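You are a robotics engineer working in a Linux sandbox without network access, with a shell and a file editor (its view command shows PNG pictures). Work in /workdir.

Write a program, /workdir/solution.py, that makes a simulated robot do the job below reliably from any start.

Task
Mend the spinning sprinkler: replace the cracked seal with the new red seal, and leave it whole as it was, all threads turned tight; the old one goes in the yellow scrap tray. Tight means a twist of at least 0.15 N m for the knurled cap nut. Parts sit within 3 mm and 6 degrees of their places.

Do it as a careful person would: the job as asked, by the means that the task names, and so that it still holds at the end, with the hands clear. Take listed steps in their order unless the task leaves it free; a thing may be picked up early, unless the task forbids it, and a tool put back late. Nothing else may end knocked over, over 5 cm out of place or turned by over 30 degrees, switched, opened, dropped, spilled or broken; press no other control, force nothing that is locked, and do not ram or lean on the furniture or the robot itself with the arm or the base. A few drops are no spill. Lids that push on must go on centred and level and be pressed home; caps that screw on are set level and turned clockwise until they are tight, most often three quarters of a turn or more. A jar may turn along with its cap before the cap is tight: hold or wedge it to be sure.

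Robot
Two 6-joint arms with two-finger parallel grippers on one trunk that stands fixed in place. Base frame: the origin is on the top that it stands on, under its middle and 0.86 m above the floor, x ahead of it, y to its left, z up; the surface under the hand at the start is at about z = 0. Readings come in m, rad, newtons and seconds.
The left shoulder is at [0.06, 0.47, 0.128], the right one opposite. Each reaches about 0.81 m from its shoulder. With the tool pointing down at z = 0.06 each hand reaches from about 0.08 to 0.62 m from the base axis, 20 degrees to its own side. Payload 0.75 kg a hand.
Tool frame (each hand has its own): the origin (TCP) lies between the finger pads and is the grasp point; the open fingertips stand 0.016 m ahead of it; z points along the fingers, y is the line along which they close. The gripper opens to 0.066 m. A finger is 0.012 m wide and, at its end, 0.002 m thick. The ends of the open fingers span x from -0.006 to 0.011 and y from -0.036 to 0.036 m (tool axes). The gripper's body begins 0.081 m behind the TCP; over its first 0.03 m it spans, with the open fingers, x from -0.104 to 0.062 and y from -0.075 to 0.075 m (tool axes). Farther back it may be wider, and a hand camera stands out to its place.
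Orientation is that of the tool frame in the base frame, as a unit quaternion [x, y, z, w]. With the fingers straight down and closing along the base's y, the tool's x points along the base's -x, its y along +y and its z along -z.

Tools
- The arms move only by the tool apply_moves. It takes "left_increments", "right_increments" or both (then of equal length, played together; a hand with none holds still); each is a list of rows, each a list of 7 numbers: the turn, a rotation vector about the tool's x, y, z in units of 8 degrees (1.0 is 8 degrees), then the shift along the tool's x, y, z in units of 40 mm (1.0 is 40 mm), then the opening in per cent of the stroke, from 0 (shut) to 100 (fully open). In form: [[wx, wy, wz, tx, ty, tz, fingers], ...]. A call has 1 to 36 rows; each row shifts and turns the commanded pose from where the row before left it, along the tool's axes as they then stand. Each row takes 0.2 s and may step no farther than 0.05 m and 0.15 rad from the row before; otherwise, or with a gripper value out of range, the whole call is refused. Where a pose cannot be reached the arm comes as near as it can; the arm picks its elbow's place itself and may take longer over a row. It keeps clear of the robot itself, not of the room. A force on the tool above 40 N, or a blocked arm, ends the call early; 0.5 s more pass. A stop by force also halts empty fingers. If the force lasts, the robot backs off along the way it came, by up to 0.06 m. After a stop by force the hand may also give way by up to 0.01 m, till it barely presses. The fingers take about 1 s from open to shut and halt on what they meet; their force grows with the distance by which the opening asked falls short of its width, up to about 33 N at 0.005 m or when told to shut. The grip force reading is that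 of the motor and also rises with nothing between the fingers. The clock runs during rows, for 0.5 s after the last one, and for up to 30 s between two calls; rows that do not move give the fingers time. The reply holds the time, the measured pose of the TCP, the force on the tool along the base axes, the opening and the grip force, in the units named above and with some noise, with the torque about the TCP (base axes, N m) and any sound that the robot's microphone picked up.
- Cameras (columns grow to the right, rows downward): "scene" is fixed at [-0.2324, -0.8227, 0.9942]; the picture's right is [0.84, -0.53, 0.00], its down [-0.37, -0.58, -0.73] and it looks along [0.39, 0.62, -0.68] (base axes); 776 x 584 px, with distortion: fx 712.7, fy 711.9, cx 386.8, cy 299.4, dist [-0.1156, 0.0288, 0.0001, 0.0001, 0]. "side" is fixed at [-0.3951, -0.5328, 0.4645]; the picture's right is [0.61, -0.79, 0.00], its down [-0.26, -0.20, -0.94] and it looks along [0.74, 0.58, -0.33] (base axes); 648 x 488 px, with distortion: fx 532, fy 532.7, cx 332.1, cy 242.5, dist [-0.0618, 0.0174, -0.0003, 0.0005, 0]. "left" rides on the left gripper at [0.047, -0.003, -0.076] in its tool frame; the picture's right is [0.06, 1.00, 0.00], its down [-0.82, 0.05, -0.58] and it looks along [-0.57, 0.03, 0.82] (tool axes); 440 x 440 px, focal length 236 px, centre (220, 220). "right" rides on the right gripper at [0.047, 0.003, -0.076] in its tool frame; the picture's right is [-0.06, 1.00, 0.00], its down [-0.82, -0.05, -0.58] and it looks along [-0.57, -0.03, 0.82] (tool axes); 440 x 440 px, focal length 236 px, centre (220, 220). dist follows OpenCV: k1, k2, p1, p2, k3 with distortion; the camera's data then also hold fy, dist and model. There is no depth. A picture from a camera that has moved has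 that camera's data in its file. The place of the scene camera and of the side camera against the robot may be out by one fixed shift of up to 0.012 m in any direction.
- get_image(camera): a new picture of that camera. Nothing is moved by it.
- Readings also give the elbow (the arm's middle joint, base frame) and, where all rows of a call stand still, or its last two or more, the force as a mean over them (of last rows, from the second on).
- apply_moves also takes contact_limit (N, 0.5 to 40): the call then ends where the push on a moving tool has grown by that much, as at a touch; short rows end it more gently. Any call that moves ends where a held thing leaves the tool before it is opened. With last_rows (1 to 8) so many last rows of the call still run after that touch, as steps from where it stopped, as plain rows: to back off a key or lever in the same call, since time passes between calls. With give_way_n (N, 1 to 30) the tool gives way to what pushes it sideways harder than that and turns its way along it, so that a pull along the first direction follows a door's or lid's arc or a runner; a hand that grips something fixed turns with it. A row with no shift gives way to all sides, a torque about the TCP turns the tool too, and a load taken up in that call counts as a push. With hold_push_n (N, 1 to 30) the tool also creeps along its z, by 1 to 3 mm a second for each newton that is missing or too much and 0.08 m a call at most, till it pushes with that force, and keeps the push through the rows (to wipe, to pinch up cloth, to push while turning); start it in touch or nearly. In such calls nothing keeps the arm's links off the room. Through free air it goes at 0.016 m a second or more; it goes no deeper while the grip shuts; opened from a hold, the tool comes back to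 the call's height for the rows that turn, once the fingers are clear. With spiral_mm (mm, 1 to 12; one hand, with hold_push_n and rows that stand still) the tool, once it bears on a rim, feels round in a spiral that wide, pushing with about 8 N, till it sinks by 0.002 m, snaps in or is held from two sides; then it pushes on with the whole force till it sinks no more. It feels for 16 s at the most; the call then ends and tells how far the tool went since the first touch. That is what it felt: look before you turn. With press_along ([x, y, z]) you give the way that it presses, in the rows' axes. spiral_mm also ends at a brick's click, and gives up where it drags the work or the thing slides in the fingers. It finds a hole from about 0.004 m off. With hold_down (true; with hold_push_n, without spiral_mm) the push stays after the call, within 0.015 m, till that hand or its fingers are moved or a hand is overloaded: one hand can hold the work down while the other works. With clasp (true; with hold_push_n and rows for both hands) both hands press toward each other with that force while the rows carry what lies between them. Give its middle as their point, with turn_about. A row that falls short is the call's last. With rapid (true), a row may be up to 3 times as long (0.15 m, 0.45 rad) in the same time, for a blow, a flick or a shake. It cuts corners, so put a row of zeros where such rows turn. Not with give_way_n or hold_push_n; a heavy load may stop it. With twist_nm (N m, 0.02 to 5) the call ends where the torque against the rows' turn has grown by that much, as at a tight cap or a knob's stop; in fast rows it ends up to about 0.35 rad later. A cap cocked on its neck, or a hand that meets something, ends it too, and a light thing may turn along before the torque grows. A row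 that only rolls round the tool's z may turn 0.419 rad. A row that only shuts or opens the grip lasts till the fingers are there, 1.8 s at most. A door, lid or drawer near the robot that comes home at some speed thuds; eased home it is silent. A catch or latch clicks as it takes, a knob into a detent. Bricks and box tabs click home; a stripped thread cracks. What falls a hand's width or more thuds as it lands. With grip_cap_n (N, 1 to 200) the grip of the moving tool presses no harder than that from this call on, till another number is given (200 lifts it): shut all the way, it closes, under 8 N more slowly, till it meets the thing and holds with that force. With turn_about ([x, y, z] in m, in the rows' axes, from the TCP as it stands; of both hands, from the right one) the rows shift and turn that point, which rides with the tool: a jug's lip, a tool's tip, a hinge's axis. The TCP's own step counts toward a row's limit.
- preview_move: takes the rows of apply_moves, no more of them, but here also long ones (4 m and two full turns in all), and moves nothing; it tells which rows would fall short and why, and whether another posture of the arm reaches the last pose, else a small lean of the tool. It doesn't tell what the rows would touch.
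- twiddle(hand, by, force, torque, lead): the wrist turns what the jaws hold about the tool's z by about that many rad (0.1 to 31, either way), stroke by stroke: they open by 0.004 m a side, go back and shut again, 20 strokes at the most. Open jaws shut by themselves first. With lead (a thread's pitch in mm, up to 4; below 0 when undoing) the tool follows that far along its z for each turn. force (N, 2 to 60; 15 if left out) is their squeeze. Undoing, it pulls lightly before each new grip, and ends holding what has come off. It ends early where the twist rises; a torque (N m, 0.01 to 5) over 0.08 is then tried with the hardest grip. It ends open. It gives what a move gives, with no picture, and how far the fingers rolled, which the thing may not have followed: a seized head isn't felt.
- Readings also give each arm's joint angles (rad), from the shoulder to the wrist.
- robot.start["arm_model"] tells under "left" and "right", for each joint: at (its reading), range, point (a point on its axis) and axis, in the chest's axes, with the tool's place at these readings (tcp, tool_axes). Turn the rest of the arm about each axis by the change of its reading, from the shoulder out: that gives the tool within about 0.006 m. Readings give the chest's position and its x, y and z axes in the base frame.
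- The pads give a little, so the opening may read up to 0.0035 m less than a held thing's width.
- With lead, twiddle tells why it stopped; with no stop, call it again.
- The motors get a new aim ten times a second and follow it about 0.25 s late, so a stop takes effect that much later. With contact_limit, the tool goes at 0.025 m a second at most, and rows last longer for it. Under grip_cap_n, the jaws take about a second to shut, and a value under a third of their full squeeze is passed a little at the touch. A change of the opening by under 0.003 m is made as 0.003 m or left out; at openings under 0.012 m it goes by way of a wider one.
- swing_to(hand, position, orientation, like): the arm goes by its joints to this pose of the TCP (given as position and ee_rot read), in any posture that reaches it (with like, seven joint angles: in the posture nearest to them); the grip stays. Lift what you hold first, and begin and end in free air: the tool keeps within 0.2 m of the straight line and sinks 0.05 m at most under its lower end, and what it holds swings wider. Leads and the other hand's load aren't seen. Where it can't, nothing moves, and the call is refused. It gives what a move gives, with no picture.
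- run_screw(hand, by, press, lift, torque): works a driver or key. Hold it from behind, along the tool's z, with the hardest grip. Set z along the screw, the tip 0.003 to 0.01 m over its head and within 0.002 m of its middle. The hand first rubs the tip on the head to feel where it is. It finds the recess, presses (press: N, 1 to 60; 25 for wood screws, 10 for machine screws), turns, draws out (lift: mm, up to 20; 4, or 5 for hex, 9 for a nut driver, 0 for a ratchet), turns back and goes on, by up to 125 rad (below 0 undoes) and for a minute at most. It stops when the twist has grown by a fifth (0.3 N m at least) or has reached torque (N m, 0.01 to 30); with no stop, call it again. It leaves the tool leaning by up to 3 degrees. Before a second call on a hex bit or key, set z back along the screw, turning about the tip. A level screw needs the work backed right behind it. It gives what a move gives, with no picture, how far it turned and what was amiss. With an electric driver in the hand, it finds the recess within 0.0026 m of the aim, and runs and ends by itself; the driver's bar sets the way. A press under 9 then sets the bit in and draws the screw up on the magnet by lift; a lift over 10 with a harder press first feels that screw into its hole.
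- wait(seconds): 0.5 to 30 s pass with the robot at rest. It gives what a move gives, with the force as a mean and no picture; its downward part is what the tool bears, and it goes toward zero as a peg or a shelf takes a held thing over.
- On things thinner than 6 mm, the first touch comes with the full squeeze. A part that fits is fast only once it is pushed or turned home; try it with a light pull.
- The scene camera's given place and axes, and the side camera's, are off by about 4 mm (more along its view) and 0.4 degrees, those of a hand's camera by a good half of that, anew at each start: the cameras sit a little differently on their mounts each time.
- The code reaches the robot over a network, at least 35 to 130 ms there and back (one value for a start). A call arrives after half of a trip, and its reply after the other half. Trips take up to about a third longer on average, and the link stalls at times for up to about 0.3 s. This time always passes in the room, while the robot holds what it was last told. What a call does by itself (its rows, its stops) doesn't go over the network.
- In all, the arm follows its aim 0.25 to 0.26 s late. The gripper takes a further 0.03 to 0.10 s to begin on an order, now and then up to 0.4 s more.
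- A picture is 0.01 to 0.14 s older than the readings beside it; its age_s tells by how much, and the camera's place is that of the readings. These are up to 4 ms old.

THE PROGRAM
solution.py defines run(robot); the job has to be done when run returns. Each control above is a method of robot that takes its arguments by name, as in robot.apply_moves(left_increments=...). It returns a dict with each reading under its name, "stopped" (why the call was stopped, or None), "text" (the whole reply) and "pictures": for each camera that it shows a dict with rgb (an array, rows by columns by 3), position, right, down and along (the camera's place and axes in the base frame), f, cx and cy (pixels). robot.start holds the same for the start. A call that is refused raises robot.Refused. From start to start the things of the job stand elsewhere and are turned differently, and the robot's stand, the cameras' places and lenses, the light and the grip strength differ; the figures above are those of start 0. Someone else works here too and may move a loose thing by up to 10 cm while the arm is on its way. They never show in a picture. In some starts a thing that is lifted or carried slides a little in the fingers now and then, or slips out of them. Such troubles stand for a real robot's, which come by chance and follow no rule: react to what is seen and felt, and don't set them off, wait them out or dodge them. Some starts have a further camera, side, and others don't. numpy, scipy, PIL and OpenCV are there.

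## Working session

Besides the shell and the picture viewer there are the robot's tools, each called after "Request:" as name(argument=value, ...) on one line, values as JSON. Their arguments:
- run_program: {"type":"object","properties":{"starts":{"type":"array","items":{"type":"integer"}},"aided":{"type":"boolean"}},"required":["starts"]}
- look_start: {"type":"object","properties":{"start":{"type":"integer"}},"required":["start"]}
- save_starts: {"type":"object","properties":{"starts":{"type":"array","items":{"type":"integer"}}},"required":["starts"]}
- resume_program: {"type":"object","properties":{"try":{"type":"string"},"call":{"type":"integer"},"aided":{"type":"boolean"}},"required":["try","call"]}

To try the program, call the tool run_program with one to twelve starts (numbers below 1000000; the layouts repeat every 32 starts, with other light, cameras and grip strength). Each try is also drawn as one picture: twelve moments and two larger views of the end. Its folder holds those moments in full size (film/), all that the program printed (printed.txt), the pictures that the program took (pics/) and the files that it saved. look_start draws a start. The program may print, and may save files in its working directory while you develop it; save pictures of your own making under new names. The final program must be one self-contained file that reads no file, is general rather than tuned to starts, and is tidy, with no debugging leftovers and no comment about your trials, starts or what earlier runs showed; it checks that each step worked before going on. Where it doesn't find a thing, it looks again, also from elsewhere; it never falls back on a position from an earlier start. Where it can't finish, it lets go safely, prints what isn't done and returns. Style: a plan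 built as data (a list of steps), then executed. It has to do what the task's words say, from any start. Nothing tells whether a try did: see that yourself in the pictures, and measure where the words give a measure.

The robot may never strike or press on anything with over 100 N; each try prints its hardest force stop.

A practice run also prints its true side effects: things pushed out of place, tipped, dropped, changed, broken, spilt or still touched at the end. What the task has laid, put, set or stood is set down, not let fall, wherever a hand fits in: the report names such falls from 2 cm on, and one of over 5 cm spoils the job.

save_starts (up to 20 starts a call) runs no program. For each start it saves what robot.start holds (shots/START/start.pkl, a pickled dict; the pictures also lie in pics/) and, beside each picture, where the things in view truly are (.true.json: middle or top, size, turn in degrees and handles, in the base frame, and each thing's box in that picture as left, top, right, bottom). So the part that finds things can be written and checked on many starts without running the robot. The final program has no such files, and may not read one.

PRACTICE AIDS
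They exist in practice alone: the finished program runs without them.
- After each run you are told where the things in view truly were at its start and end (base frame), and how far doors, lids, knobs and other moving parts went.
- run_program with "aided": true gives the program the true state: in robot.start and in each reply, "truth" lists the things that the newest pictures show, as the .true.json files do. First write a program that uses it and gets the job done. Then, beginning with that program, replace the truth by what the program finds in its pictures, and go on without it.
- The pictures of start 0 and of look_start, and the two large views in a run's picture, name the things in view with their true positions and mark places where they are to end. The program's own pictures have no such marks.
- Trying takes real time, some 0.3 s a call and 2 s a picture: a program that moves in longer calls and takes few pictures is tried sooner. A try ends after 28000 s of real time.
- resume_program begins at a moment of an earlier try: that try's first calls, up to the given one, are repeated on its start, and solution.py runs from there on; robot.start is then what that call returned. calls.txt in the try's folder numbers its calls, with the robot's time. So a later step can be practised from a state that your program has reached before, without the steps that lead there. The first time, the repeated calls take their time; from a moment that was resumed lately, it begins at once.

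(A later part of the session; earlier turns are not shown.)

```bash
cd /workdir && sed -n 420,900p solution.py
```

```text
    """

    def __init__(self, name, patch, room, shape, seat=0.0, hold=0.0, hues=(-1, 1)):
        self.name, self.patch, self.room, self.shape = name, patch, room, shape
        self.seat, self.hold, self.hues = seat, hold, hues

    def has_its_hue(self, view, pose):
        hue = view.hue(self.shape[0], pose)
        return (np.clip(hue, *self.hues) == hue).all()

    def place(self, pose):
        """Where it would stand if it were righted about the point at which it is gripped."""
        if is_lying(pose):
            return pose.apply(UP * WAIST) - UP * AXLE
        return pose.p + (self.hold - PADS) * (pose.axis - UP)


SEAL_PROFILE = (0, 13.8), (0.3, 14.1), (13.7, 14.1), (14, 13.8)
RED_WALL = lathe(RED, *SEAL_PROFILE)
BLACK_WALL = lathe(DARK, *SEAL_PROFILE)
CAP = lathe(YELLOW, (0, 13.35), (15.3, 13.35), (19.7, 12), (21.8, 10.75), (23.6, 8.8),
            (24.9, 6.2), (25.8, 3.2))
NUT_BORE = lathe(DARK, (0.5, 5.0))
HUB = lathe(YELLOW, (0.25, 12.2), (0.9, 12.85), (50.1, 12.85), (50.75, 12.2))
AROUND_HUB = lathe(PLAIN, (0, 19), (55, 19))
HUB_BORE = lathe(DARK, (50.75, 5.95))
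RING = Hoop(COPPER, 18.4, 65.2, 2.78)
FOOT = lathe(GREEN, (0, 71.7), (8.8, 71.7))
COLLAR = lathe(GOLD, (70, 11.2))
SHAFT = lathe(PLAIN, (83.5, 5.75), (134.9, 5.75), weight=0.5)
BARE_SHAFT = lathe(PLAIN, (70, 5.75), (134.9, 5.75), weight=0.5)
THREAD = lathe(YELLOW, (137, 4.8), (143.65, 4.8), (145.5, 3.97))
TRAY_WALL = box(YELLOW, 108, 28, 7)

NEW_SEAL = Thing("red seal", Patch(RED, 0.06, 0.10, 12, 0, 15), 0.06,
                 [RED_WALL], seat=0.070, hold=0.021, hues=[(0.09, -1), (1, 0.14)])
OLD_SEAL = Thing("cracked seal", Patch(DARK, -0.33, -0.26, 10, 0, 15), 0.02,
                 [BLACK_WALL], seat=0.070, hold=0.019, hues=[(-1, -1), (0.09, 0.13)])
ROTOR = Thing("rotor", Patch(COPPER, 0.02, 0.05, 18, 62, 68), 0.12,
              [HUB_BORE, HUB, RING], seat=0.084, hold=0.039)
NUT = Thing("cap nut", Patch(BRASS, 0.17, 0.26, 12, 0, 14), 0.02,
            [CAP], seat=0.136, hold=0.022, hues=[(-0.02, 0.07), (0.14, 1)])
TRAY = Thing("scrap tray", Patch(YELLOW, 0.10, 0.17, 20, 0, 60), 0.08, [TRAY_WALL])
SPRINKLER = Thing("sprinkler", Patch(GREEN, 0.05, 0.10, 5, 0, 72), 0.12, [FOOT])
SMALL = (NUT, NEW_SEAL, OLD_SEAL)

SEATED_RING = raised(RING, ROTOR.seat)
SEATED_HUB = raised(HUB, ROTOR.seat)
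SEATED_OLD = raised(BLACK_WALL, OLD_SEAL.seat)
SEATED_NEW = raised(RED_WALL, NEW_SEAL.seat)

# What shows of the sprinkler, by the topmost part that is on it.
ASSEMBLY = {
    None: [THREAD, BARE_SHAFT, COLLAR, FOOT],
    OLD_SEAL: [THREAD, SHAFT, SEATED_OLD, FOOT],
    NEW_SEAL: [THREAD, SHAFT, SEATED_NEW, FOOT],
    ROTOR: [THREAD, SEATED_HUB, SEATED_RING, FOOT],
    NUT: [SEATED_RING, FOOT],
}

TRAY_RIM = 0.052
SPINDLE_TOP = 0.146
PITCH = 1.5 * MM / (2 * np.pi)
THREAD_LENGTH = 9 * MM

# The nut and the seals can roll.  They then lie with their axis this high, and
# are gripped this far from their underside.
AXLE, WAIST = 13.7 * MM, 7.3 * MM

# How far ahead of the tool's origin the fingers touch a part.
PADS = 0.015


def lying(part, place, way, tilt):
    """The pose of a part whose axis has tipped that far that way (degrees)."""
    axes = turn(UP * way * DEG) @ turn((0, tilt * DEG, 0))
    return Pose(place + UP * AXLE - axes[:, 2] * part.shape[0].points[:, 2].max() / 2, axes)


def is_lying(pose):
    return pose.tilt > 70 * DEG


def is_standing(pose):
    return pose.tilt < 4 * DEG


def posture(view, thing, place):
    """The fit of a thing that stands at a place, or else has fallen over there."""
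    ray = 7 * unit(place - view.pose.p)
    if thing is TRAY:
        poses = [Pose(place, turn(UP * angle * DEG)) for angle in (0, 30, 60)]
        return best_of(match(view, thing.shape, pose, leeway((14, 14, 2), 1, ray @ pose.R, 10))
                       for pose in poses)
    standing = match(view, thing.shape, Pose(place), leeway(3, 1, ray))
    if standing.support > (0.6 if thing is ROTOR else 0.85):
        return standing
    if thing is ROTOR:
        fits = [match(view, thing.shape, Pose(place), leeway(5, 10, ray))]
    else:
        fits = [match(view, thing.shape, pose, leeway(3, (12, 0.5), ray @ pose.R))
                for pose in (lying(thing, place, way, 90) for way in range(0, 360, 30))]
    if thing is NUT:
        upturned = best_of(match(view, [NUT_BORE, CAP], pose, leeway(3, 13, ray @ pose.R))
                           for pose in (lying(thing, place, way, 148) for way in range(0, 360, 45)))
        if upturned.support > max(best_of([standing, *fits]).support - 0.06, 0.6):
            return upturned
    fallen = best_of(fits)
    return fallen if fallen.support > max(standing.support + 0.04, 0.54) else standing


def hooked_rotor(view, base):
    """The fit of a rotor that hangs by its ring from the sprinkler's stem."""
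    poses = [Pose(base + 0.028 * way + UP * 0.075 * tilt, turn(np.cross(UP, way) * tilt))
             for way in level(np.arange(12) * 30 * DEG) for tilt in (0.45, 0.8)]
    fits = [match(view, ROTOR.shape, pose, leeway(8, 8)) for pose in poses]
    return best_of(match(view, ROTOR.shape, rough.pose, leeway(4, 4))
                   for rough in sorted(fits, key=lambda found: found.support)[-4:])


def cracked_face(image, free):
    """How clearly five pale cracks meet at each millimetre of a view from above."""
    def spokes(layer, phase, radius):
        steps = np.rint(radius * level((phase + np.arange(5) * 72) * DEG)[:, :2]).astype(int)
        return [np.roll(layer, -step, (0, 1)) for step in steps]
    lines = cv2.morphologyEx(image.mean(2), cv2.MORPH_TOPHAT, np.ones((5, 5)))
    wide = cv2.dilate(lines, np.ones((3, 3))) * free
    score = np.max([np.min(spokes(wide, phase, 8.5) + spokes(wide, phase, 12), 0)
                    - 1.5 * np.mean(spokes(lines, phase + 36, 10.5), 0)
                    for phase in range(0, 72, 6)], 0)
    return cv2.GaussianBlur(score - lines, (0, 0), 0.8)


def plain_face(image, free):
    """How clearly an evenly grey ring round a dark bore lies at each millimetre."""
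    def moments(inner, outer):
        kernel = np.float32((radius >= inner) & (radius <= outer))
        return [cv2.filter2D(image ** power, -1, kernel / kernel.sum()) for power in (1, 2)]

    def unlike_face(mean, square):
        return np.sqrt(np.abs(square - 2 * mean * face + face ** 2).sum(2))
    radius = length(floor_grid(np.zeros(3), 19, 1))
    face, square = moments(8, 12)
    contrast = np.minimum((face - moments(0, 4.5)[0]).mean(2), unlike_face(*moments(15.5, 18)))
    grey = (face.max(2) < 12) & (np.ptp(face, axis=2) < 1.4)
    return contrast / (unlike_face(face, square) + 0.1) * grey * cv2.erode(free, np.ones((25, 25)))


def spot_old_seal(view, centre, span):
    """Where the old seal, which is as dark as the table, shows one of its faces, or None."""
    grid = floor_grid(centre, span + 0.015, MM)
    pixels = view.project(grid + UP * 0.015)
    image, free = sample(view.root, pixels), 1 - sample(view.hidden, pixels, 1)
    score = np.maximum(cracked_face(image, free) / 0.65, plain_face(image, free) / 4.5)
    return grid.reshape(-1, 3)[score.argmax()] if score.max() > 1 else None


def rotor_bearing(view, pose):
    """Which way one of the rotor's three copper arms points."""
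    angles = np.arange(720) * DEG / 2
    radius, height = np.linspace((22, 10.9), (58, 16.5), 16).T[..., None, None]
    middle, across = radius * level(angles) + height * UP, level(angles + np.pi / 2)
    pose, image = Pose(pose.p, swing(UP, pose.axis)), view.tinted(COPPER)
    lines = [view.project(pose.apply((middle + k * across) * MM)) for k in (-5, -2.2, 2.2, 5)]
    a, b, c, d = (sample(image, line) for line in lines)
    free = sum(sample(view.hidden, line, 1) for line in lines) == 0
    score = (np.clip(np.minimum(b - a, c - d), 0, 0.15) * free).reshape(-1, 240).sum(0)
    return angles[sum(np.roll(score, k) * (7 - abs(k)) for k in range(-6, 7)).argmax()]


# ---------------------------------------------------------------------- arms

class Setback(Exception):
    """A step did not work out this time."""


class Chain:
    """Kinematics of one arm's six joints."""

    JOINTS = [0, 1, 3, 4, 5, 6]

    def __init__(self, model, chest):
        self.tool = Pose(np.add(model["tcp"], chest), axes_matrix(*model["tool_axes"]))
        self.points = np.array(model["point"])[self.JOINTS] + chest
        axes = unit(np.array(model["axis"])[self.JOINTS])
        self.signs = np.sign([axes[0] @ UP, 1, 1, 1, 1, axes[5] @ self.tool.axis])
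        self.axes = axes * self.signs[:, None]
        self.zero = self.angles(model["at"])

    def angles(self, readings):
        """Readings as angles, with waist and roll counted the same way on both arms."""
        return np.array(readings)[self.JOINTS] * self.signs

    def forward(self, joints):
        """The tool's pose and the Jacobian."""
        link, axes, points = Pose(np.zeros(3)), [], []
        turns = turn(self.axes * (joints - self.zero)[:, None])
        for axis, point, rotation in zip(self.axes, self.points, turns):
            axes.append(link.R @ axis)
            points.append(link.apply(point))
            link = link @ Pose(point - rotation @ point, rotation)
        tool = link @ self.tool
        return tool, np.hstack([np.cross(axes, tool.p - np.array(points)), axes]).T

    def solve(self, goal, joints):
        joints = np.array(joints, float)
        for _ in range(40):
            tool, jacobian = self.forward(joints)
            miss = np.r_[goal.p - tool.p, turn_vector(goal.R @ tool.R.T)]
            if np.abs(miss).max() < 1e-5:
                break
            step = np.linalg.solve(jacobian.T @ jacobian + 1e-5 * np.eye(6), jacobian.T @ miss)
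            joints += step * min(1, 0.4 / np.abs(step).max())
            joints[2] = max(joints[2], 0.3)
        return joints


class Arm:
    """One arm with its gripper and camera.

    Poses are the readings corrected for the sag that the camera has measured.
    Each joint sticks until its command leads it by some slack, so moves are
    planned in joint space with that lead added.
    """

    NOT_WORTH_REVERSING = np.array([0.5, 5.0, 2.0, 1.0, 1.0, 5.0]) * 1e-3
    WRIST = 0.2           # from the wrist to the tool
    LENGTH = 0.606        # from the shoulder to the wrist, with the elbow straight
    STRETCH = 0.593       # the most of it that is used
    EASY_STRETCH = 0.572  # the most for fine work
    BEND, ROLL = 2.15, 2.8
    STROKE = 0.066

    def __init__(self, robot, hand):
        self.robot, self.hand, self.reply = robot, hand, robot.start
        self.chain = Chain(robot.start["arm_model"][hand], robot.start["chest position"])
        self.shoulder = self.chain.points[1]
        self.side = side = np.sign(self.shoulder[1])
        self.mount = Pose((0.047, -0.0028 * side, -0.0755), axes_matrix(
            (0.0599 * side, 0.9982, 0), (-0.8165, 0.049 * side, -0.5752),
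            (-0.5742, 0.0345 * side, 0.818)))
        self.mount_error = np.zeros(3)
        self.album = []
        self.sag = np.eye(3)
        self.floor = 0.0
        self.lead = np.zeros(6)
        self.opening = self.STROKE

    def read(self, name):
        return np.array(self.reply[f"{self.hand}_{name}"], float)

    def azimuth(self, point):
        return bearing(point - self.shoulder)

    def sag_at(self, point):
        waist = turn(UP * self.azimuth(point))
        return waist @ self.sag @ waist.T

    def corrected(self, pose):
        return Pose(pose.p, self.sag_at(pose.p) @ pose.R)

    @property
    def tool(self):
        turned = Rotation.from_quat(self.read("ee_rot")).as_matrix()
        return self.corrected(Pose(self.read("position"), turned))

    @property
    def heading(self):
        return bearing(self.tool.R[:, 1]) - np.pi / 2

    @property
    def width(self):
        return float(self.read("width"))

    @property
    def joints(self):
        """The joint angles, sharpened with the finer reading of the tool's place."""
        joints = self.chain.angles(self.read("joint angles"))
        tool, jacobian = self.chain.forward(joints)
        shift = jacobian[:3]
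        return joints + shift.T @ np.linalg.solve(shift @ shift.T + 1e-3 * np.eye(3),
                                                  self.read("position") - tool.p)

    # Seeing

    def look(self):
        picture = self.robot.get_image(camera=self.hand)["pictures"][self.hand]
        if self.width > self.STROKE - MM and len(self.album) < 6:
            self.album.append(picture["rgb"])
            self.find_mount(picture)
        return self.view(picture)

    def view(self, picture):
        camera = Pose(picture["position"],
                      axes_matrix(picture["right"], picture["down"], picture["along"]))
        tool = self.corrected(camera @ self.mount.inverse())
        view = View(picture, tool @ self.mount.shifted(self.mount_error), tool)
        for side in (1, -1):
            Finger(side, self.width).cover(view.hidden, view, tool)
        return view

    def find_mount(self, picture):
        """Measure how the camera sits from where the open fingers appear."""
        tool = Pose(np.zeros(3))
        view = View({**picture, "rgb": np.mean(self.album, 0)}, self.mount, tool)
        fingers = [Finger(side, self.width) for side in (1, -1)]
        self.mount_error = -match(view, fingers, tool, leeway(2.5)).pose.p

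    def straighten(self, view, upright):
        """Learn the sag from an upright thing's apparent pose; returns its true place."""
        fix, pivot = swing(upright.axis, UP), view.tool.p
        waist = turn(UP * self.azimuth(pivot))
        self.sag = waist.T @ fix @ waist @ self.sag
        change = Pose(pivot - fix @ pivot, fix)
        view.pose, view.tool = change @ view.pose, change @ view.tool
        return change.apply(upright.p)

    # Reaching

    def as_read(self, pose):
        """What the readings are when the tool truly has this pose."""
        return Pose(pose.p, self.sag_at(pose.p).T @ pose.R)

    def to_wrist(self, pose):
        return pose.p - self.WRIST * self.as_read(pose).axis - self.shoulder

    def forearm(self, pose, raised=0.0):
        """Which way the forearm points at a pose, if it is raised by an angle."""
        wrist = self.to_wrist(pose)
        slope = np.arcsin(unit(wrist)[2]) - np.arccos(min(length(wrist) / self.LENGTH, 1)) + raised
        return level(bearing(wrist)) * np.cos(slope) + UP * np.sin(slope)

    def is_strained(self, pose):
        """Whether the elbow would be too straight, or the wrist too bent."""
        return (length(self.to_wrist(pose)) > self.STRETCH
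                or angle_between(self.forearm(pose), self.as_read(pose).axis) > self.BEND)

    def may_flip(self, pose):
        """Whether the wrist would be so straight that the forearm might roll over."""
        return self.forearm(pose, np.pi / 2) @ self.as_read(pose).axis > -0.2

    def reaches(self, pose):
        wrist = self.to_wrist(pose)
        roll = wrap(bearing(pose.R[:, 1]) - np.pi / 2 - bearing(wrist))
        return (length(wrist) > 0.2 and abs(roll) < 165 * DEG
                and not (self.is_strained(pose) or self.may_flip(pose)))

    def within_reach(self, pose):
        """The pose, leaned and at last drawn in as far as the arm needs."""
        outward = level(self.azimuth(pose.p))
        lean = turn(np.cross(outward, UP) * 0.2 * DEG)
        while self.may_flip(pose) and pose.axis @ outward > 0:
            pose = Pose(pose.p, lean.T @ pose.R)
        while self.is_strained(pose) and pose.axis @ outward < 0.42:
            pose = Pose(pose.p, lean @ pose.R)
        while length(self.to_wrist(pose)) > self.STRETCH:
            pose = pose.shifted(-outward * MM)
        return pose

    def solve(self, goal):
        """Joint angles for a pose, with the wrist's roll inside its range."""
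        goal = self.as_read(self.within_reach(goal))
        joints = self.joints
        joints[5] += turn_vector(self.tool.R.T @ goal.R)[2]
        joints = self.chain.solve(goal, joints)
        joints[5] = np.clip(wrap(joints[5]), -3, 3)
        return joints

    # Moving

    def softness(self, joints):
        """Each joint's slack and droop; the shoulder's grow with its load."""
        tool = self.chain.forward(joints)[0]
        lever = apart(tool.p - self.WRIST * tool.axis, self.shoulder)
        return np.array([[2.3, 4 + 33 * lever, 6.3, 1.7, 3.5, 2.5], [0, 48 * lever, 6.5, 0, 0, 0]]) * 1e-3

    def play(self, steps, **options):
        rows = [[*map(float, np.r_[step[3:] / (8 * DEG), step[:3] / 0.04]),
                 100 * self.opening / self.STROKE] for step in steps]
        for first in range(0, len(rows), 36):
            self.reply = self.robot.apply_moves(
                **{f"{self.hand}_increments": rows[first:first + 36]}, **options)
            if self.reply["stopped"]:
                self.lead = self.softness(self.joints).min(0)
                break
        return self.reply["stopped"]

    def follow(self, path, touching=False):
        """Play a joint path.  In touch, lead beyond the slack is a push and is remembered."""
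        lead, last = self.lead, path[0]
        commands = [last + lead - self.softness(last)[1]]
        for joints in path[1:]:
            slack, droop = self.softness(joints)
            moving = np.abs(joints - last) > 3e-4
            wanted = np.where(moving, np.sign(joints - last) * slack, np.clip(lead, -slack, slack))
            if len(commands) == 1 and (wanted * lead < -2e-5).any():
                commands += [commands[0] + (wanted - lead) * part for part in (0.5, 1)]
            lead, last = wanted, np.where(moving, joints, last)
            commands.append(joints + lead - droop)
        poses = [self.chain.forward(command)[0] for command in commands]
        if self.play([a.step_to(b) for a, b in zip(poses, poses[1:] + poses[-1:])]):
            raise Setback(f"the {self.hand} arm was stopped: {self.reply['stopped']}")
        short = np.abs(path[-1] - path[0])[:3].max() < 0.08
        self.lead = lead + (path[-1] - self.joints) * (short or touching)
        if not touching:
            self.lead = np.clip(self.lead, -slack, slack)

    def move(self, goal, pace=0.025, touching=False):
        """Go to a pose along a straight line."""
        start, end = self.joints, self.solve(goal)
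        a, b = self.chain.forward(start)[0], self.chain.forward(end)[0]
        swivel = abs((end - start)[5] - (end - start)[0])
        count = int(max(length(b.p - a.p) / pace, (swivel + angle_between(a.axis, b.axis)) / 0.12)) + 1
        path = [start]
        for part in np.arange(1, count + 1) / count:
            joints = start + part * (end - start)
            between = Pose(a.p + part * (b.p - a.p), self.chain.forward(joints)[0].R)
            path.append(self.chain.solve(between, joints))
        self.follow(path, touching)

    def nudge(self, goal, touching=False):
        """A short, exact move that spares joints which would have to reverse for little."""
        start = self.joints
        change = self.solve(goal) - start
        cost = self.chain.forward(start)[1] / np.array([0.2, 0.2, 1.5, 5, 5, 20])[:, None]
        free, step = np.ones(6, bool), change
        for _ in range(3):
            free &= (step * self.lead >= 0) | (np.abs(step) > self.NOT_WORTH_REVERSING)
            step = np.linalg.lstsq(cost * free, cost @ change, rcond=1e-6)[0]
        count = int(np.abs(step).max() / 0.015) + 1
        self.follow([start + step * i / count for i in range(count + 1)], touching)

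    def settle(self, goal, within=0.5 * MM, height=1.5 * MM):
        """Nudge until the readings agree with a pose."""
        goal = self.within_reach(goal)
        for _ in range(6):
            tool = self.tool
            if (apart(tool.p, goal.p) < within and abs(tool.p[2] - goal.p[2]) < height
                    and angle_between(tool.axis, goal.axis) < 0.6 * DEG):
                break
            self.nudge(goal)

    def creep(self, goal, step, lag=3.5 * MM, push=26):
        """Go straight up or down to a pose; gives up (False) at that lag or push (N)."""
        start = self.tool.p[2]
        way, count = np.sign(goal.p[2] - start), int(abs(goal.p[2] - start) / step) + 1
        for height in np.linspace(start, goal.p[2], count + 1)[1:]:
            self.nudge(Pose(at_height(goal.p, height), goal.R), touching=True)
            if way * (height - self.tool.p[2]) > lag or -way * self.read("wrist_force")[2] > push:
                return False
        return True

    def ease(self):
        """Stop pushing."""
        self.follow([self.joints] * 2)

    def travel(self, goal, clear):
        """Go to a pose by rising to a clear height, crossing and sinking."""
        tool = self.tool
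        if apart(tool.p, goal.p) > 0.02:
            for stop in (tool, goal):
                if stop.p[2] < clear - 5 * MM:
                    self.move(Pose(at_height(stop.p, clear), stop.R))
        self.move(goal)

    def roll(self, to, advance=0.0, pace=0.35, **options):
        """Turn the wrist alone to an angle; returns how far, and whether a twist ended it."""
        start = self.joints[5]
        count = int(abs(to - start) / pace) + 1
        stop = self.play([np.array([0, 0, advance, 0, 0, to - start]) / count] * count, **options)
        if stop and "torque" not in stop:
            raise Setback(f"the {self.hand} wrist was stopped: {stop}")
        return self.joints[5] - start, bool(stop)

    def grip(self, opening):
        if opening != self.opening or abs(self.width - opening) > 2 * MM:
            self.opening = opening
            self.play([np.zeros(6)] * 2)


def pointing_down(point, heading, lean=0.0):
```

```bash
cd /workdir && sed -n 900,1300p solution.py
```

```text
def pointing_down(point, heading, lean=0.0):
    """A tool pose whose camera faces the heading, with the fingers leaning that way."""
    return Pose(point, turn(UP * heading) @ turn((0, np.pi - lean, 0)))


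# ------------------------------------------------------------------- the job

CRUISE = 0.235
POST = np.array([-0.015, 0.0, 0.0])
MIDDLE = np.array([0.15, 0.0, 0.0])
MAP = floor_grid(MIDDLE, 0.6, 0.01)
WIDE, AJAR = 0.046, 0.038
TWIST = 0.22
THIRD = 2 * np.pi / 3
BACK, FORTH = -25 * DEG, 40 * DEG

# The corners of the gripper's body and wrist, and of the open fingers, in the tool frame.
HAND = np.array([[-104, 0, -85], [-90, 50, -85], [-90, -50, -85], [-20, 80, -85], [-20, -80, -85],
                 [60, 40, -85], [60, -40, -85], [50, 0, -200], [-50, 0, -200]]) * MM
FINGERS = np.array([[x, side * y, z] for side in (1, -1)
                    for x, y, z in ((-5, 22, 12), (8, 22, 12), (-10, 27, -10), (10, 27, -10))]) * MM

# Where a hand looks over the table from: bearing from its shoulder toward the
# middle (degrees), distance, height and lean (degrees).  It rests at the first.
LOOKOUTS = [(20, 0.22, 0.30, 0), (75, 0.22, 0.28, -10), (52, 0.30, 0.29, 0), (105, 0.24, 0.29, -10),
            (75, 0.40, 0.26, 0), (52, 0.46, 0.26, 0), (135, 0.24, 0.30, 0)]


def roomiest(gaps):
    """The index of the first gap that is ample, or else about the widest."""
    return np.argmax(gaps >= min(gaps.max() - 5 * MM, 0.035))


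class Job:
    """What is known of the things, and the skills that the plan is made of."""

    def __init__(self, robot):
        self.arms = [Arm(robot, hand) for hand in ("left", "right")]
        self.places = {SPRINKLER: MIDDLE}
        self.clearance = np.ones(MAP.shape[:2])
        self.stack = [OLD_SEAL, ROTOR, NUT]
        self.decoys = defaultdict(list)  # places where a closer look showed nothing
        self.tray = Pose(POST)
        self.rise = 0.0         # how far above its seat the topmost part of the stack is
        self.held = None
        self.grasp = None       # the held part's pose in the tool frame
        self.lean = 0.0         # how the fingers were meant to lean against it
        self.skew = None        # if it is carried lying: its bearing against the heading
        self.snag = None        # a heading in which the fingers did not get down
        self.rotor_home = None  # which way one arm of the rotor pointed at first
        self.rotor_mark = 0.0   # which way that arm points now
        self.troubled = False

    # Getting about

    def go_to_lookout(self, index):
        angle, distance, height, lean = LOOKOUTS[index]
        angle *= -self.arm.side * DEG
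        point = at_height(self.arm.shoulder + distance * level(angle), height)
        self.travel(pointing_down(point, angle, lean * DEG))

    def use(self, arm):
        if arm is not self.arm:
            self.go_to_lookout(0)
            self.arm = arm

    def use_arm_for(self, *places):
        def effort(arm):
            return max(0.46, *apart(places, arm.shoulder)) - 0.01 * (arm is self.arm)
        self.use(min(self.arms, key=effort))

    def route(self, start, end):
        """Points along a short way with one bend, wide of the robot and of bulky things."""
        middle, parts = (start + end) / 2, np.linspace(0, 1, 13)[:, None]
        bends = floor_grid(middle, 0.2, 0.02).reshape(-1, 1, 3)
        ways = np.hstack([start + parts[:-1] * (bends - start), bends + parts * (end - bends)])
        gaps = [self.gap_to_bulky(ways) - (ROTOR.room if self.held is ROTOR else 0.05),
                apart(ways, POST) - 0.19, apart(ways, self.arm.shoulder) - 0.21]
        crowding = (np.minimum(gaps, 0) ** 2).sum(0) / 0.02 ** 2
        costs = apart(ways[:, 1:], ways[:, :-1]) * (1 + crowding[:, 1:] + crowding[:, :-1])
        return ways[np.argmin(costs.sum(1) + 0.1 * (apart(bends[:, 0], middle) > 0.01))]

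    def travel(self, goal):
        """Cross to a pose above the sprinkler's height, or higher over something bulky."""
        arm, start = self.arm, self.arm.tool
        way = self.route(start.p, goal.p)
        clear = arm.floor + CRUISE + 0.085 * (self.gap_to_bulky(way).min() < 0.01)
        bend = way[len(way) // 2]
        if apart(start.p, goal.p) > 0.08 and apart(bend, (start.p + goal.p) / 2) > 0.01:
            waist = turn(UP * (arm.azimuth(bend) - arm.azimuth(start.p)))
            arm.travel(Pose(at_height(bend, clear), waist @ start.R), clear)
        arm.travel(goal, clear)

    def look_at(self, place, back=0.03, aside=0.0):
        heading = self.arm.azimuth(place)
        point = place - back * level(heading) + aside * level(heading + np.pi / 2)
        self.travel(pointing_down(at_height(point, self.arm.floor + CRUISE), heading))
        return self.arm.look()

    def gap_to_bulky(self, points):
        """How far points are from anything big and tall; below zero over it."""
        cells = np.rint((points - MAP[0, 0]) / 0.01).astype(int).clip(0, len(MAP) - 1)
        return self.clearance[cells[..., 0], cells[..., 1]]

    def gap_to_tray(self, points):
        """How far points are from the tray's rim; below zero inside it."""
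        return np.abs(self.tray.inverse().apply(points)[..., :2]).max(-1) - TRAY_RIM

    def headings(self, place):
        """The headings that the wrist allows at a place, the easiest first."""
        return self.arm.azimuth(place) + np.array(sorted(range(-150, 151, 2), key=abs)) * DEG

    def room_for(self, place, stances):
        """How clear of everything the hand is at a place, for each (heading, lean, ...)."""
        arm = self.arm
        tools = [pointing_down(place + UP * 0.02, *stance[:2]) for stance in stances]
        hand, fingers = (np.array([tool.apply(corners) for tool in tools]) for corners in (HAND, FINGERS))
        sprinkler = SPRINKLER.room if ROTOR in self.stack else 0.02
        gaps = np.hstack([apart(hand, POST) - 0.04, apart(hand, arm.shoulder) - 0.09,
                          apart(hand, self.places[SPRINKLER]) - sprinkler,
                          self.gap_to_bulky(hand) - 0.01,
                          5 * (np.abs(self.gap_to_tray(fingers)) - 3 * MM)])
        return gaps.min(1) - [not arm.reaches(tool) for tool in tools]

    def heading_at(self, place):
        """The heading for setting a part down; a lying one must then be easy to stand up."""
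        def room(turned, lean):
            return self.room_for(place, [(heading + turned, lean) for heading in headings])
        headings = self.headings(place)
        gaps = room(0, self.lean)
        if self.skew is not None:
            gaps = np.minimum(gaps, np.maximum(room(self.skew, BACK), room(self.skew + np.pi, FORTH)))
        return headings[roomiest(gaps)]

    def stance_for(self, part, pose):
        """The heading and lean for picking a part up, and the lean for setting it down again.

        The last is None where the part can go straight on.  Otherwise it is first
        stood up, or brought to where there is more room.
        """
        place, along, tilt = part.place(pose), bearing(pose.axis), pose.tilt
        headings, lean = self.headings(place), self.lean_for(part, place)
        if is_lying(pose):
            direct = [stance for way in (headings if tilt > 160 * DEG else [along])
                      for stance in ((way, BACK, FORTH), (way + np.pi, FORTH, BACK))]
            others = [(heading, lean, lean) for lean in (0, FORTH)
                      for heading in [*(along + np.array([0, 180, 90, 270]) * DEG), *headings]]
        elif not is_standing(pose):
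            direct, others = ([(along + np.pi, lean, lean - tilt), (along, -lean, tilt - lean)]
                              for lean in (tilt, tilt / 2))
        elif part is ROTOR:
            wanted = self.heading_over_spindle() + self.rotor_mark - self.rotor_home
            misses = np.abs(wrap(headings - wanted, THIRD)) + 0.2 * np.abs(wrap(headings - wanted))
            direct = [(headings[misses.argmin()], lean, None)]
            others = [(heading, lean, lean) for heading in headings]
        else:
            direct = [(heading, lean, None) for heading in headings]
            others = [(heading, FORTH, FORTH) for heading in headings]
        stances = direct + others
        gaps = self.room_for(place, stances)
        if self.snag is not None:
            gaps -= [0.5 * (abs(wrap(stance[0] - self.snag, np.pi)) < 40 * DEG) for stance in stances]
        best = roomiest(gaps[:len(direct)] if gaps[:len(direct)].max() > 0 else gaps)
        return stances[best]

    def heading_over_spindle(self):
        """A heading from which no rotor arm lies in line with the spindle."""
        headings = self.headings(self.places[SPRINKLER])
        return headings[np.argmax(np.abs(wrap(headings - self.rotor_home, THIRD / 2)) > 22 * DEG)]

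    def lean_for(self, part, *places):
        """The least lean of the fingers that reaches over the spindle and to the places."""
        def stretch(lean):
            tools = [pointing_down(point, arm.azimuth(point), lean) for point in (top, *places)]
            return max(Arm.EASY_STRETCH, *(length(arm.to_wrist(tool)) for tool in tools))
        arm = self.arm
        top = at_height(self.places[SPRINKLER], arm.floor + SPINDLE_TOP + part.hold + 0.02)
        return min(np.arange(0, 25, 4) * DEG, key=stretch)

    def parking(self, part):
        """A free place on the table, with room for the hand, near the sprinkler."""
        taken = {thing: place for thing, place in self.places.items() if thing is not part}
        if part is NUT and self.stack == [OLD_SEAL, ROTOR]:
            taken[ROTOR] = self.parking(ROTOR)
        grid = floor_grid(MIDDLE, 0.5, 0.01).reshape(-1, 3)
        grid = grid[(np.abs(grid[:, 0] - 0.13) < 0.215) & (np.abs(grid[:, 1]) < 0.46)
                    & (np.abs(apart(grid, self.arm.shoulder) - 0.36) < 0.14)]
        room = max(part.room, 0.04)
        gaps = [self.gap_to_bulky(grid) - max(room, 0.08), apart(grid, POST) - max(room, 0.09) - 0.06,
                apart(grid, self.arm.shoulder) - room - 0.1, apart(grid, self.places[SPRINKLER]) - 0.22]
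        gaps += [apart(grid, place) - thing.room - room for thing, place in taken.items()]
        merit = np.minimum(np.min(gaps, 0), 0.035) - 0.03 * apart(grid, self.places[SPRINKLER])
        return at_height(grid[merit.argmax()], self.arm.floor)

    # Finding things

    def find_sprinkler(self, view, span, doubt, shape=None):
        """Fit the sprinkler, whose uprightness also shows the arm's sag (doubt, in degrees)."""
        arm, fits = self.arm, []
        shape = shape or ASSEMBLY[self.stack[-1] if self.stack else None]
        near = at_height(self.places[SPRINKLER], arm.floor)
        for _, place in spot(view, SPRINKLER.patch, near, span, 2):
            ray = unit(place - view.pose.p)
            cov = leeway(6, 0, ray * (5 + 6 * doubt))
            foot = Pose(fit(view, [FOOT], Pose(place), cov + leeway(0, doubt),
                            seek(view, [FOOT], Pose(place), cov)).pose.p)
            fits.append(fit(view, shape, foot, leeway(6, doubt),
                            seek(view, shape, foot, leeway(0, doubt, ray * doubt))))
        best = best_of(fits)
        if best is None or best.support < 0.48 or best.seen < 0.3:
            return None
        self.places[SPRINKLER] = base = arm.straighten(view, best.pose)
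        arm.floor = base[2]
        return base

    def sight(self, view, doubt, shape=None):
        """Where the middle of the sprinkler's foot stands."""
        base = self.find_sprinkler(view, 0.15, doubt, shape)
        if base is None:
            raise Setback("the sprinkler cannot be made out")
        return base

    def doubts(self, thing, place):
        """How many reasons there are to think that a look-alike is at a place."""
        rotors = [self.places[other] for other in (SPRINKLER, ROTOR) if other in self.places]
        gap = self.gap_to_bulky(place)
        return sum([gap < 0.005, gap < -0.02, thing in SMALL and apart(rotors, place).min() < 0.125,
                    *(apart(place, decoy) < 0.03 for decoy in self.decoys[thing])])

    def find(self, view, thing, span):
        """The pose of a thing on the table near its last place, or None."""
        near, roaming = at_height(self.places.get(thing, MIDDLE), self.arm.floor), span > 0.2
        if thing in SMALL and ROTOR in self.places:
            view = view.behind([AROUND_HUB], Pose(self.places[ROTOR]))
        places = [] if thing in SMALL or roaming else [near]
        places += [place for _, place in spot(view, thing.patch, near, span, 8)]
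        pose, merit = None, 0.6 if roaming else 0.45
        face = spot_old_seal(view, near, span) if thing is OLD_SEAL else None
        if face is not None and self.gap_to_bulky(face) > 0:
            pose, merit = Pose(face), 0.8
        if thing is ROTOR and apart(near, self.places[SPRINKLER]) < 0.15:
            found = hooked_rotor(view, self.places[SPRINKLER])
            if found.support > 0.55 and found.seen > 0.5:
                pose, merit = found.pose, found.support
        for place in places:
            handicap = 0.2 * self.doubts(thing, place)
            if merit > min(0.8, 0.95 - handicap):
                continue
            found = posture(view, thing, place)
            if (found.support - handicap > merit and found.seen > 0.55
                    and thing.has_its_hue(view, found.pose)):
                pose, merit = found.pose, found.support - handicap
        if pose:
            self.places[thing] = thing.place(pose)
            if thing is ROTOR:
                self.follow_rotor(view, pose)
            if thing is TRAY:
                self.tray = pose
        return pose

    def follow_rotor(self, view, pose):
        """Keep track of which way one and the same arm of the rotor points."""
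        self.rotor_mark += wrap(rotor_bearing(view, pose) - self.rotor_mark, THIRD)

    def search(self, thing):
        """Look for a thing from every lookout of both arms."""
        for arm in sorted(self.arms, key=lambda other: other is not self.arm):
            self.use(arm)
            arm.grip(Arm.STROKE)
            for index in [*range(1, len(LOOKOUTS)), 0]:
                self.go_to_lookout(index)
                if self.find(arm.look(), thing, 0.45):
                    return
        self.decoys.clear()
        raise Setback(f"the {thing.name} is nowhere to be seen")

    def locate(self, thing, *destinations):
        """Bring an arm that also reaches the destinations over a thing; returns its pose."""
        for attempt in range(6):
            before = self.places[thing]
            self.use_arm_for(before, *destinations)
            self.arm.grip(Arm.STROKE)
            pose = self.find(self.look_at(before), thing, 0.15)
            if pose is None:
                self.decoys[thing] += [before] * (attempt > 0)
                self.search(thing)
            elif apart(thing.place(pose), before) < 0.04:
                return pose
        raise Setback(f"the {thing.name} cannot be made out")

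    def survey(self):
        """Find the things, and the places where something bulky stands."""
        views = []
        for self.arm in self.arms:
            self.arm.grip(Arm.STROKE)
            self.go_to_lookout(0)
        for arm in self.arms:
            self.use(arm)
            pictures = [arm.look().picture]
            for index in range(1, len(LOOKOUTS)):
                self.go_to_lookout(index)
                view = arm.look()
                pictures.append(view.picture)
                if self.find_sprinkler(view, 0.4, 3.5) is not None:
                    break
            views += [arm.view(picture) for picture in pictures]
        if self.places[SPRINKLER] is MIDDLE:
            raise Setback("the sprinkler is nowhere to be seen")
        taken = np.uint8(~np.any([bare_table(view, MAP) for view in views], 0))
        taken = cv2.morphologyEx(taken, cv2.MORPH_OPEN, np.ones((12, 12), np.uint8))
        self.clearance = 0.01 * (distance_transform_edt(1 - taken) - distance_transform_edt(taken))
        for thing in (TRAY, NEW_SEAL):
            if not any(self.find(view, thing, 0.4) for view in views):
                self.search(thing)
        self.locate(TRAY)

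    def is_on_spindle(self, view, part, expected, doubt):
        """Whether a part is seen on the spindle within doubt (mm) of a rise; notes its rise."""
        base = self.places[SPRINKLER]
        view = view.behind({NUT: [SEATED_HUB], ROTOR: [THREAD]}.get(part, [THREAD, SHAFT]), Pose(base))
        found = match(view, part.shape, Pose(base + UP * (part.seat + expected)),
                      leeway((0.3 + doubt / 30, 0.3 + doubt / 30, doubt), 0.7))
        if found.support < 0.45 or found.seen < 0.25:
            return False
        self.rise = found.pose.p[2] - base[2] - part.seat
        return True

    def trace(self, part):
        """Find out whether a part that left the fingers is on the spindle."""
        if part in self.stack:
            self.stack.remove(part)
        self.places[part] = self.arm.tool.p
        self.arm.grip(WIDE)
        view = self.look_at(self.places[SPRINKLER])
        self.sight(view, 0.1, [FOOT])
        span = SPINDLE_TOP - part.seat
        if self.is_on_spindle(view, part, span / 2, span / MM / 2):
            self.note_on_spindle(part)

    def note_on_spindle(self, part):
        self.places.pop(part, None)
        if part not in self.stack:
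            self.stack.append(part)

    # Handling parts

    def plan_grasp(self, part, lean, rolled=False):
        """Choose where, in the tool frame, the part is to meet the table."""
        tool = pointing_down(np.zeros(3), 0, lean)
        ahead, height = (0.010, AXLE) if rolled else (PADS, part.hold - PADS)
        pads = tool.apply(np.array([0.5 * MM if part is NUT else 2 * MM, 0, ahead]))
        self.grasp, self.lean, self.skew = tool.inverse() @ Pose(pads - UP * height), lean, None

    def carrying(self, point, heading):
        """The tool's pose when the part in its grasp stands upright on a point."""
        turned = pointing_down(point, heading).R
        turned = swing(turned @ self.grasp.axis, UP) @ turned
        return Pose(point - turned @ self.grasp.p, turned)

    @property
    def underside(self):
        """Where the middle of the held part's underside is."""
        return self.arm.tool.apply(self.grasp.p)

    def is_holding(self):
        return self.arm.opening == 0 and 0.023 < self.arm.width < 0.033

    def close_on(self, part):
        self.arm.grip(0)
        self.held = part
        if not self.is_holding():
            raise Setback(f"the fingers missed the {part.name}")

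    def check_grasp(self, certainty=0.0):
        """Measure how the held part sits; returns the view with that part masked out."""
        part = self.held
        if not self.is_holding():
            raise Setback(f"the {part.name} has slipped out")
        view = self.arm.look()
        expected = view.tool @ self.grasp
        snug = leeway(1.2, 1.0 if part is ROTOR else 0)
        found = best_of(method(view, part.shape, expected, snug) for method in (fit, match))
        slid = match(view, part.shape, expected, leeway((4, 0.7, 4), (2, 8)))
        if slid.support > max(found.support + 0.15, 0.6):
            found = slid
        if found.support < certainty:
            raise Setback(f"the {part.name} sits askew in the fingers")
        if found.support > 0.45:
            self.grasp = view.tool.inverse() @ found.pose
        return view.behind(part.shape, view.tool @ self.grasp)

    def let_go(self, height):
        """Open and rise straight to a height above the table."""
        arm = self.arm
        arm.ease()
        arm.grip(max(AJAR, arm.opening))
        self.held = None
        arm.move(Pose(at_height(arm.tool.p, max(arm.floor + height, arm.tool.p[2])), arm.tool.R), 0.015)

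    def look_closer(self, part, before):
```

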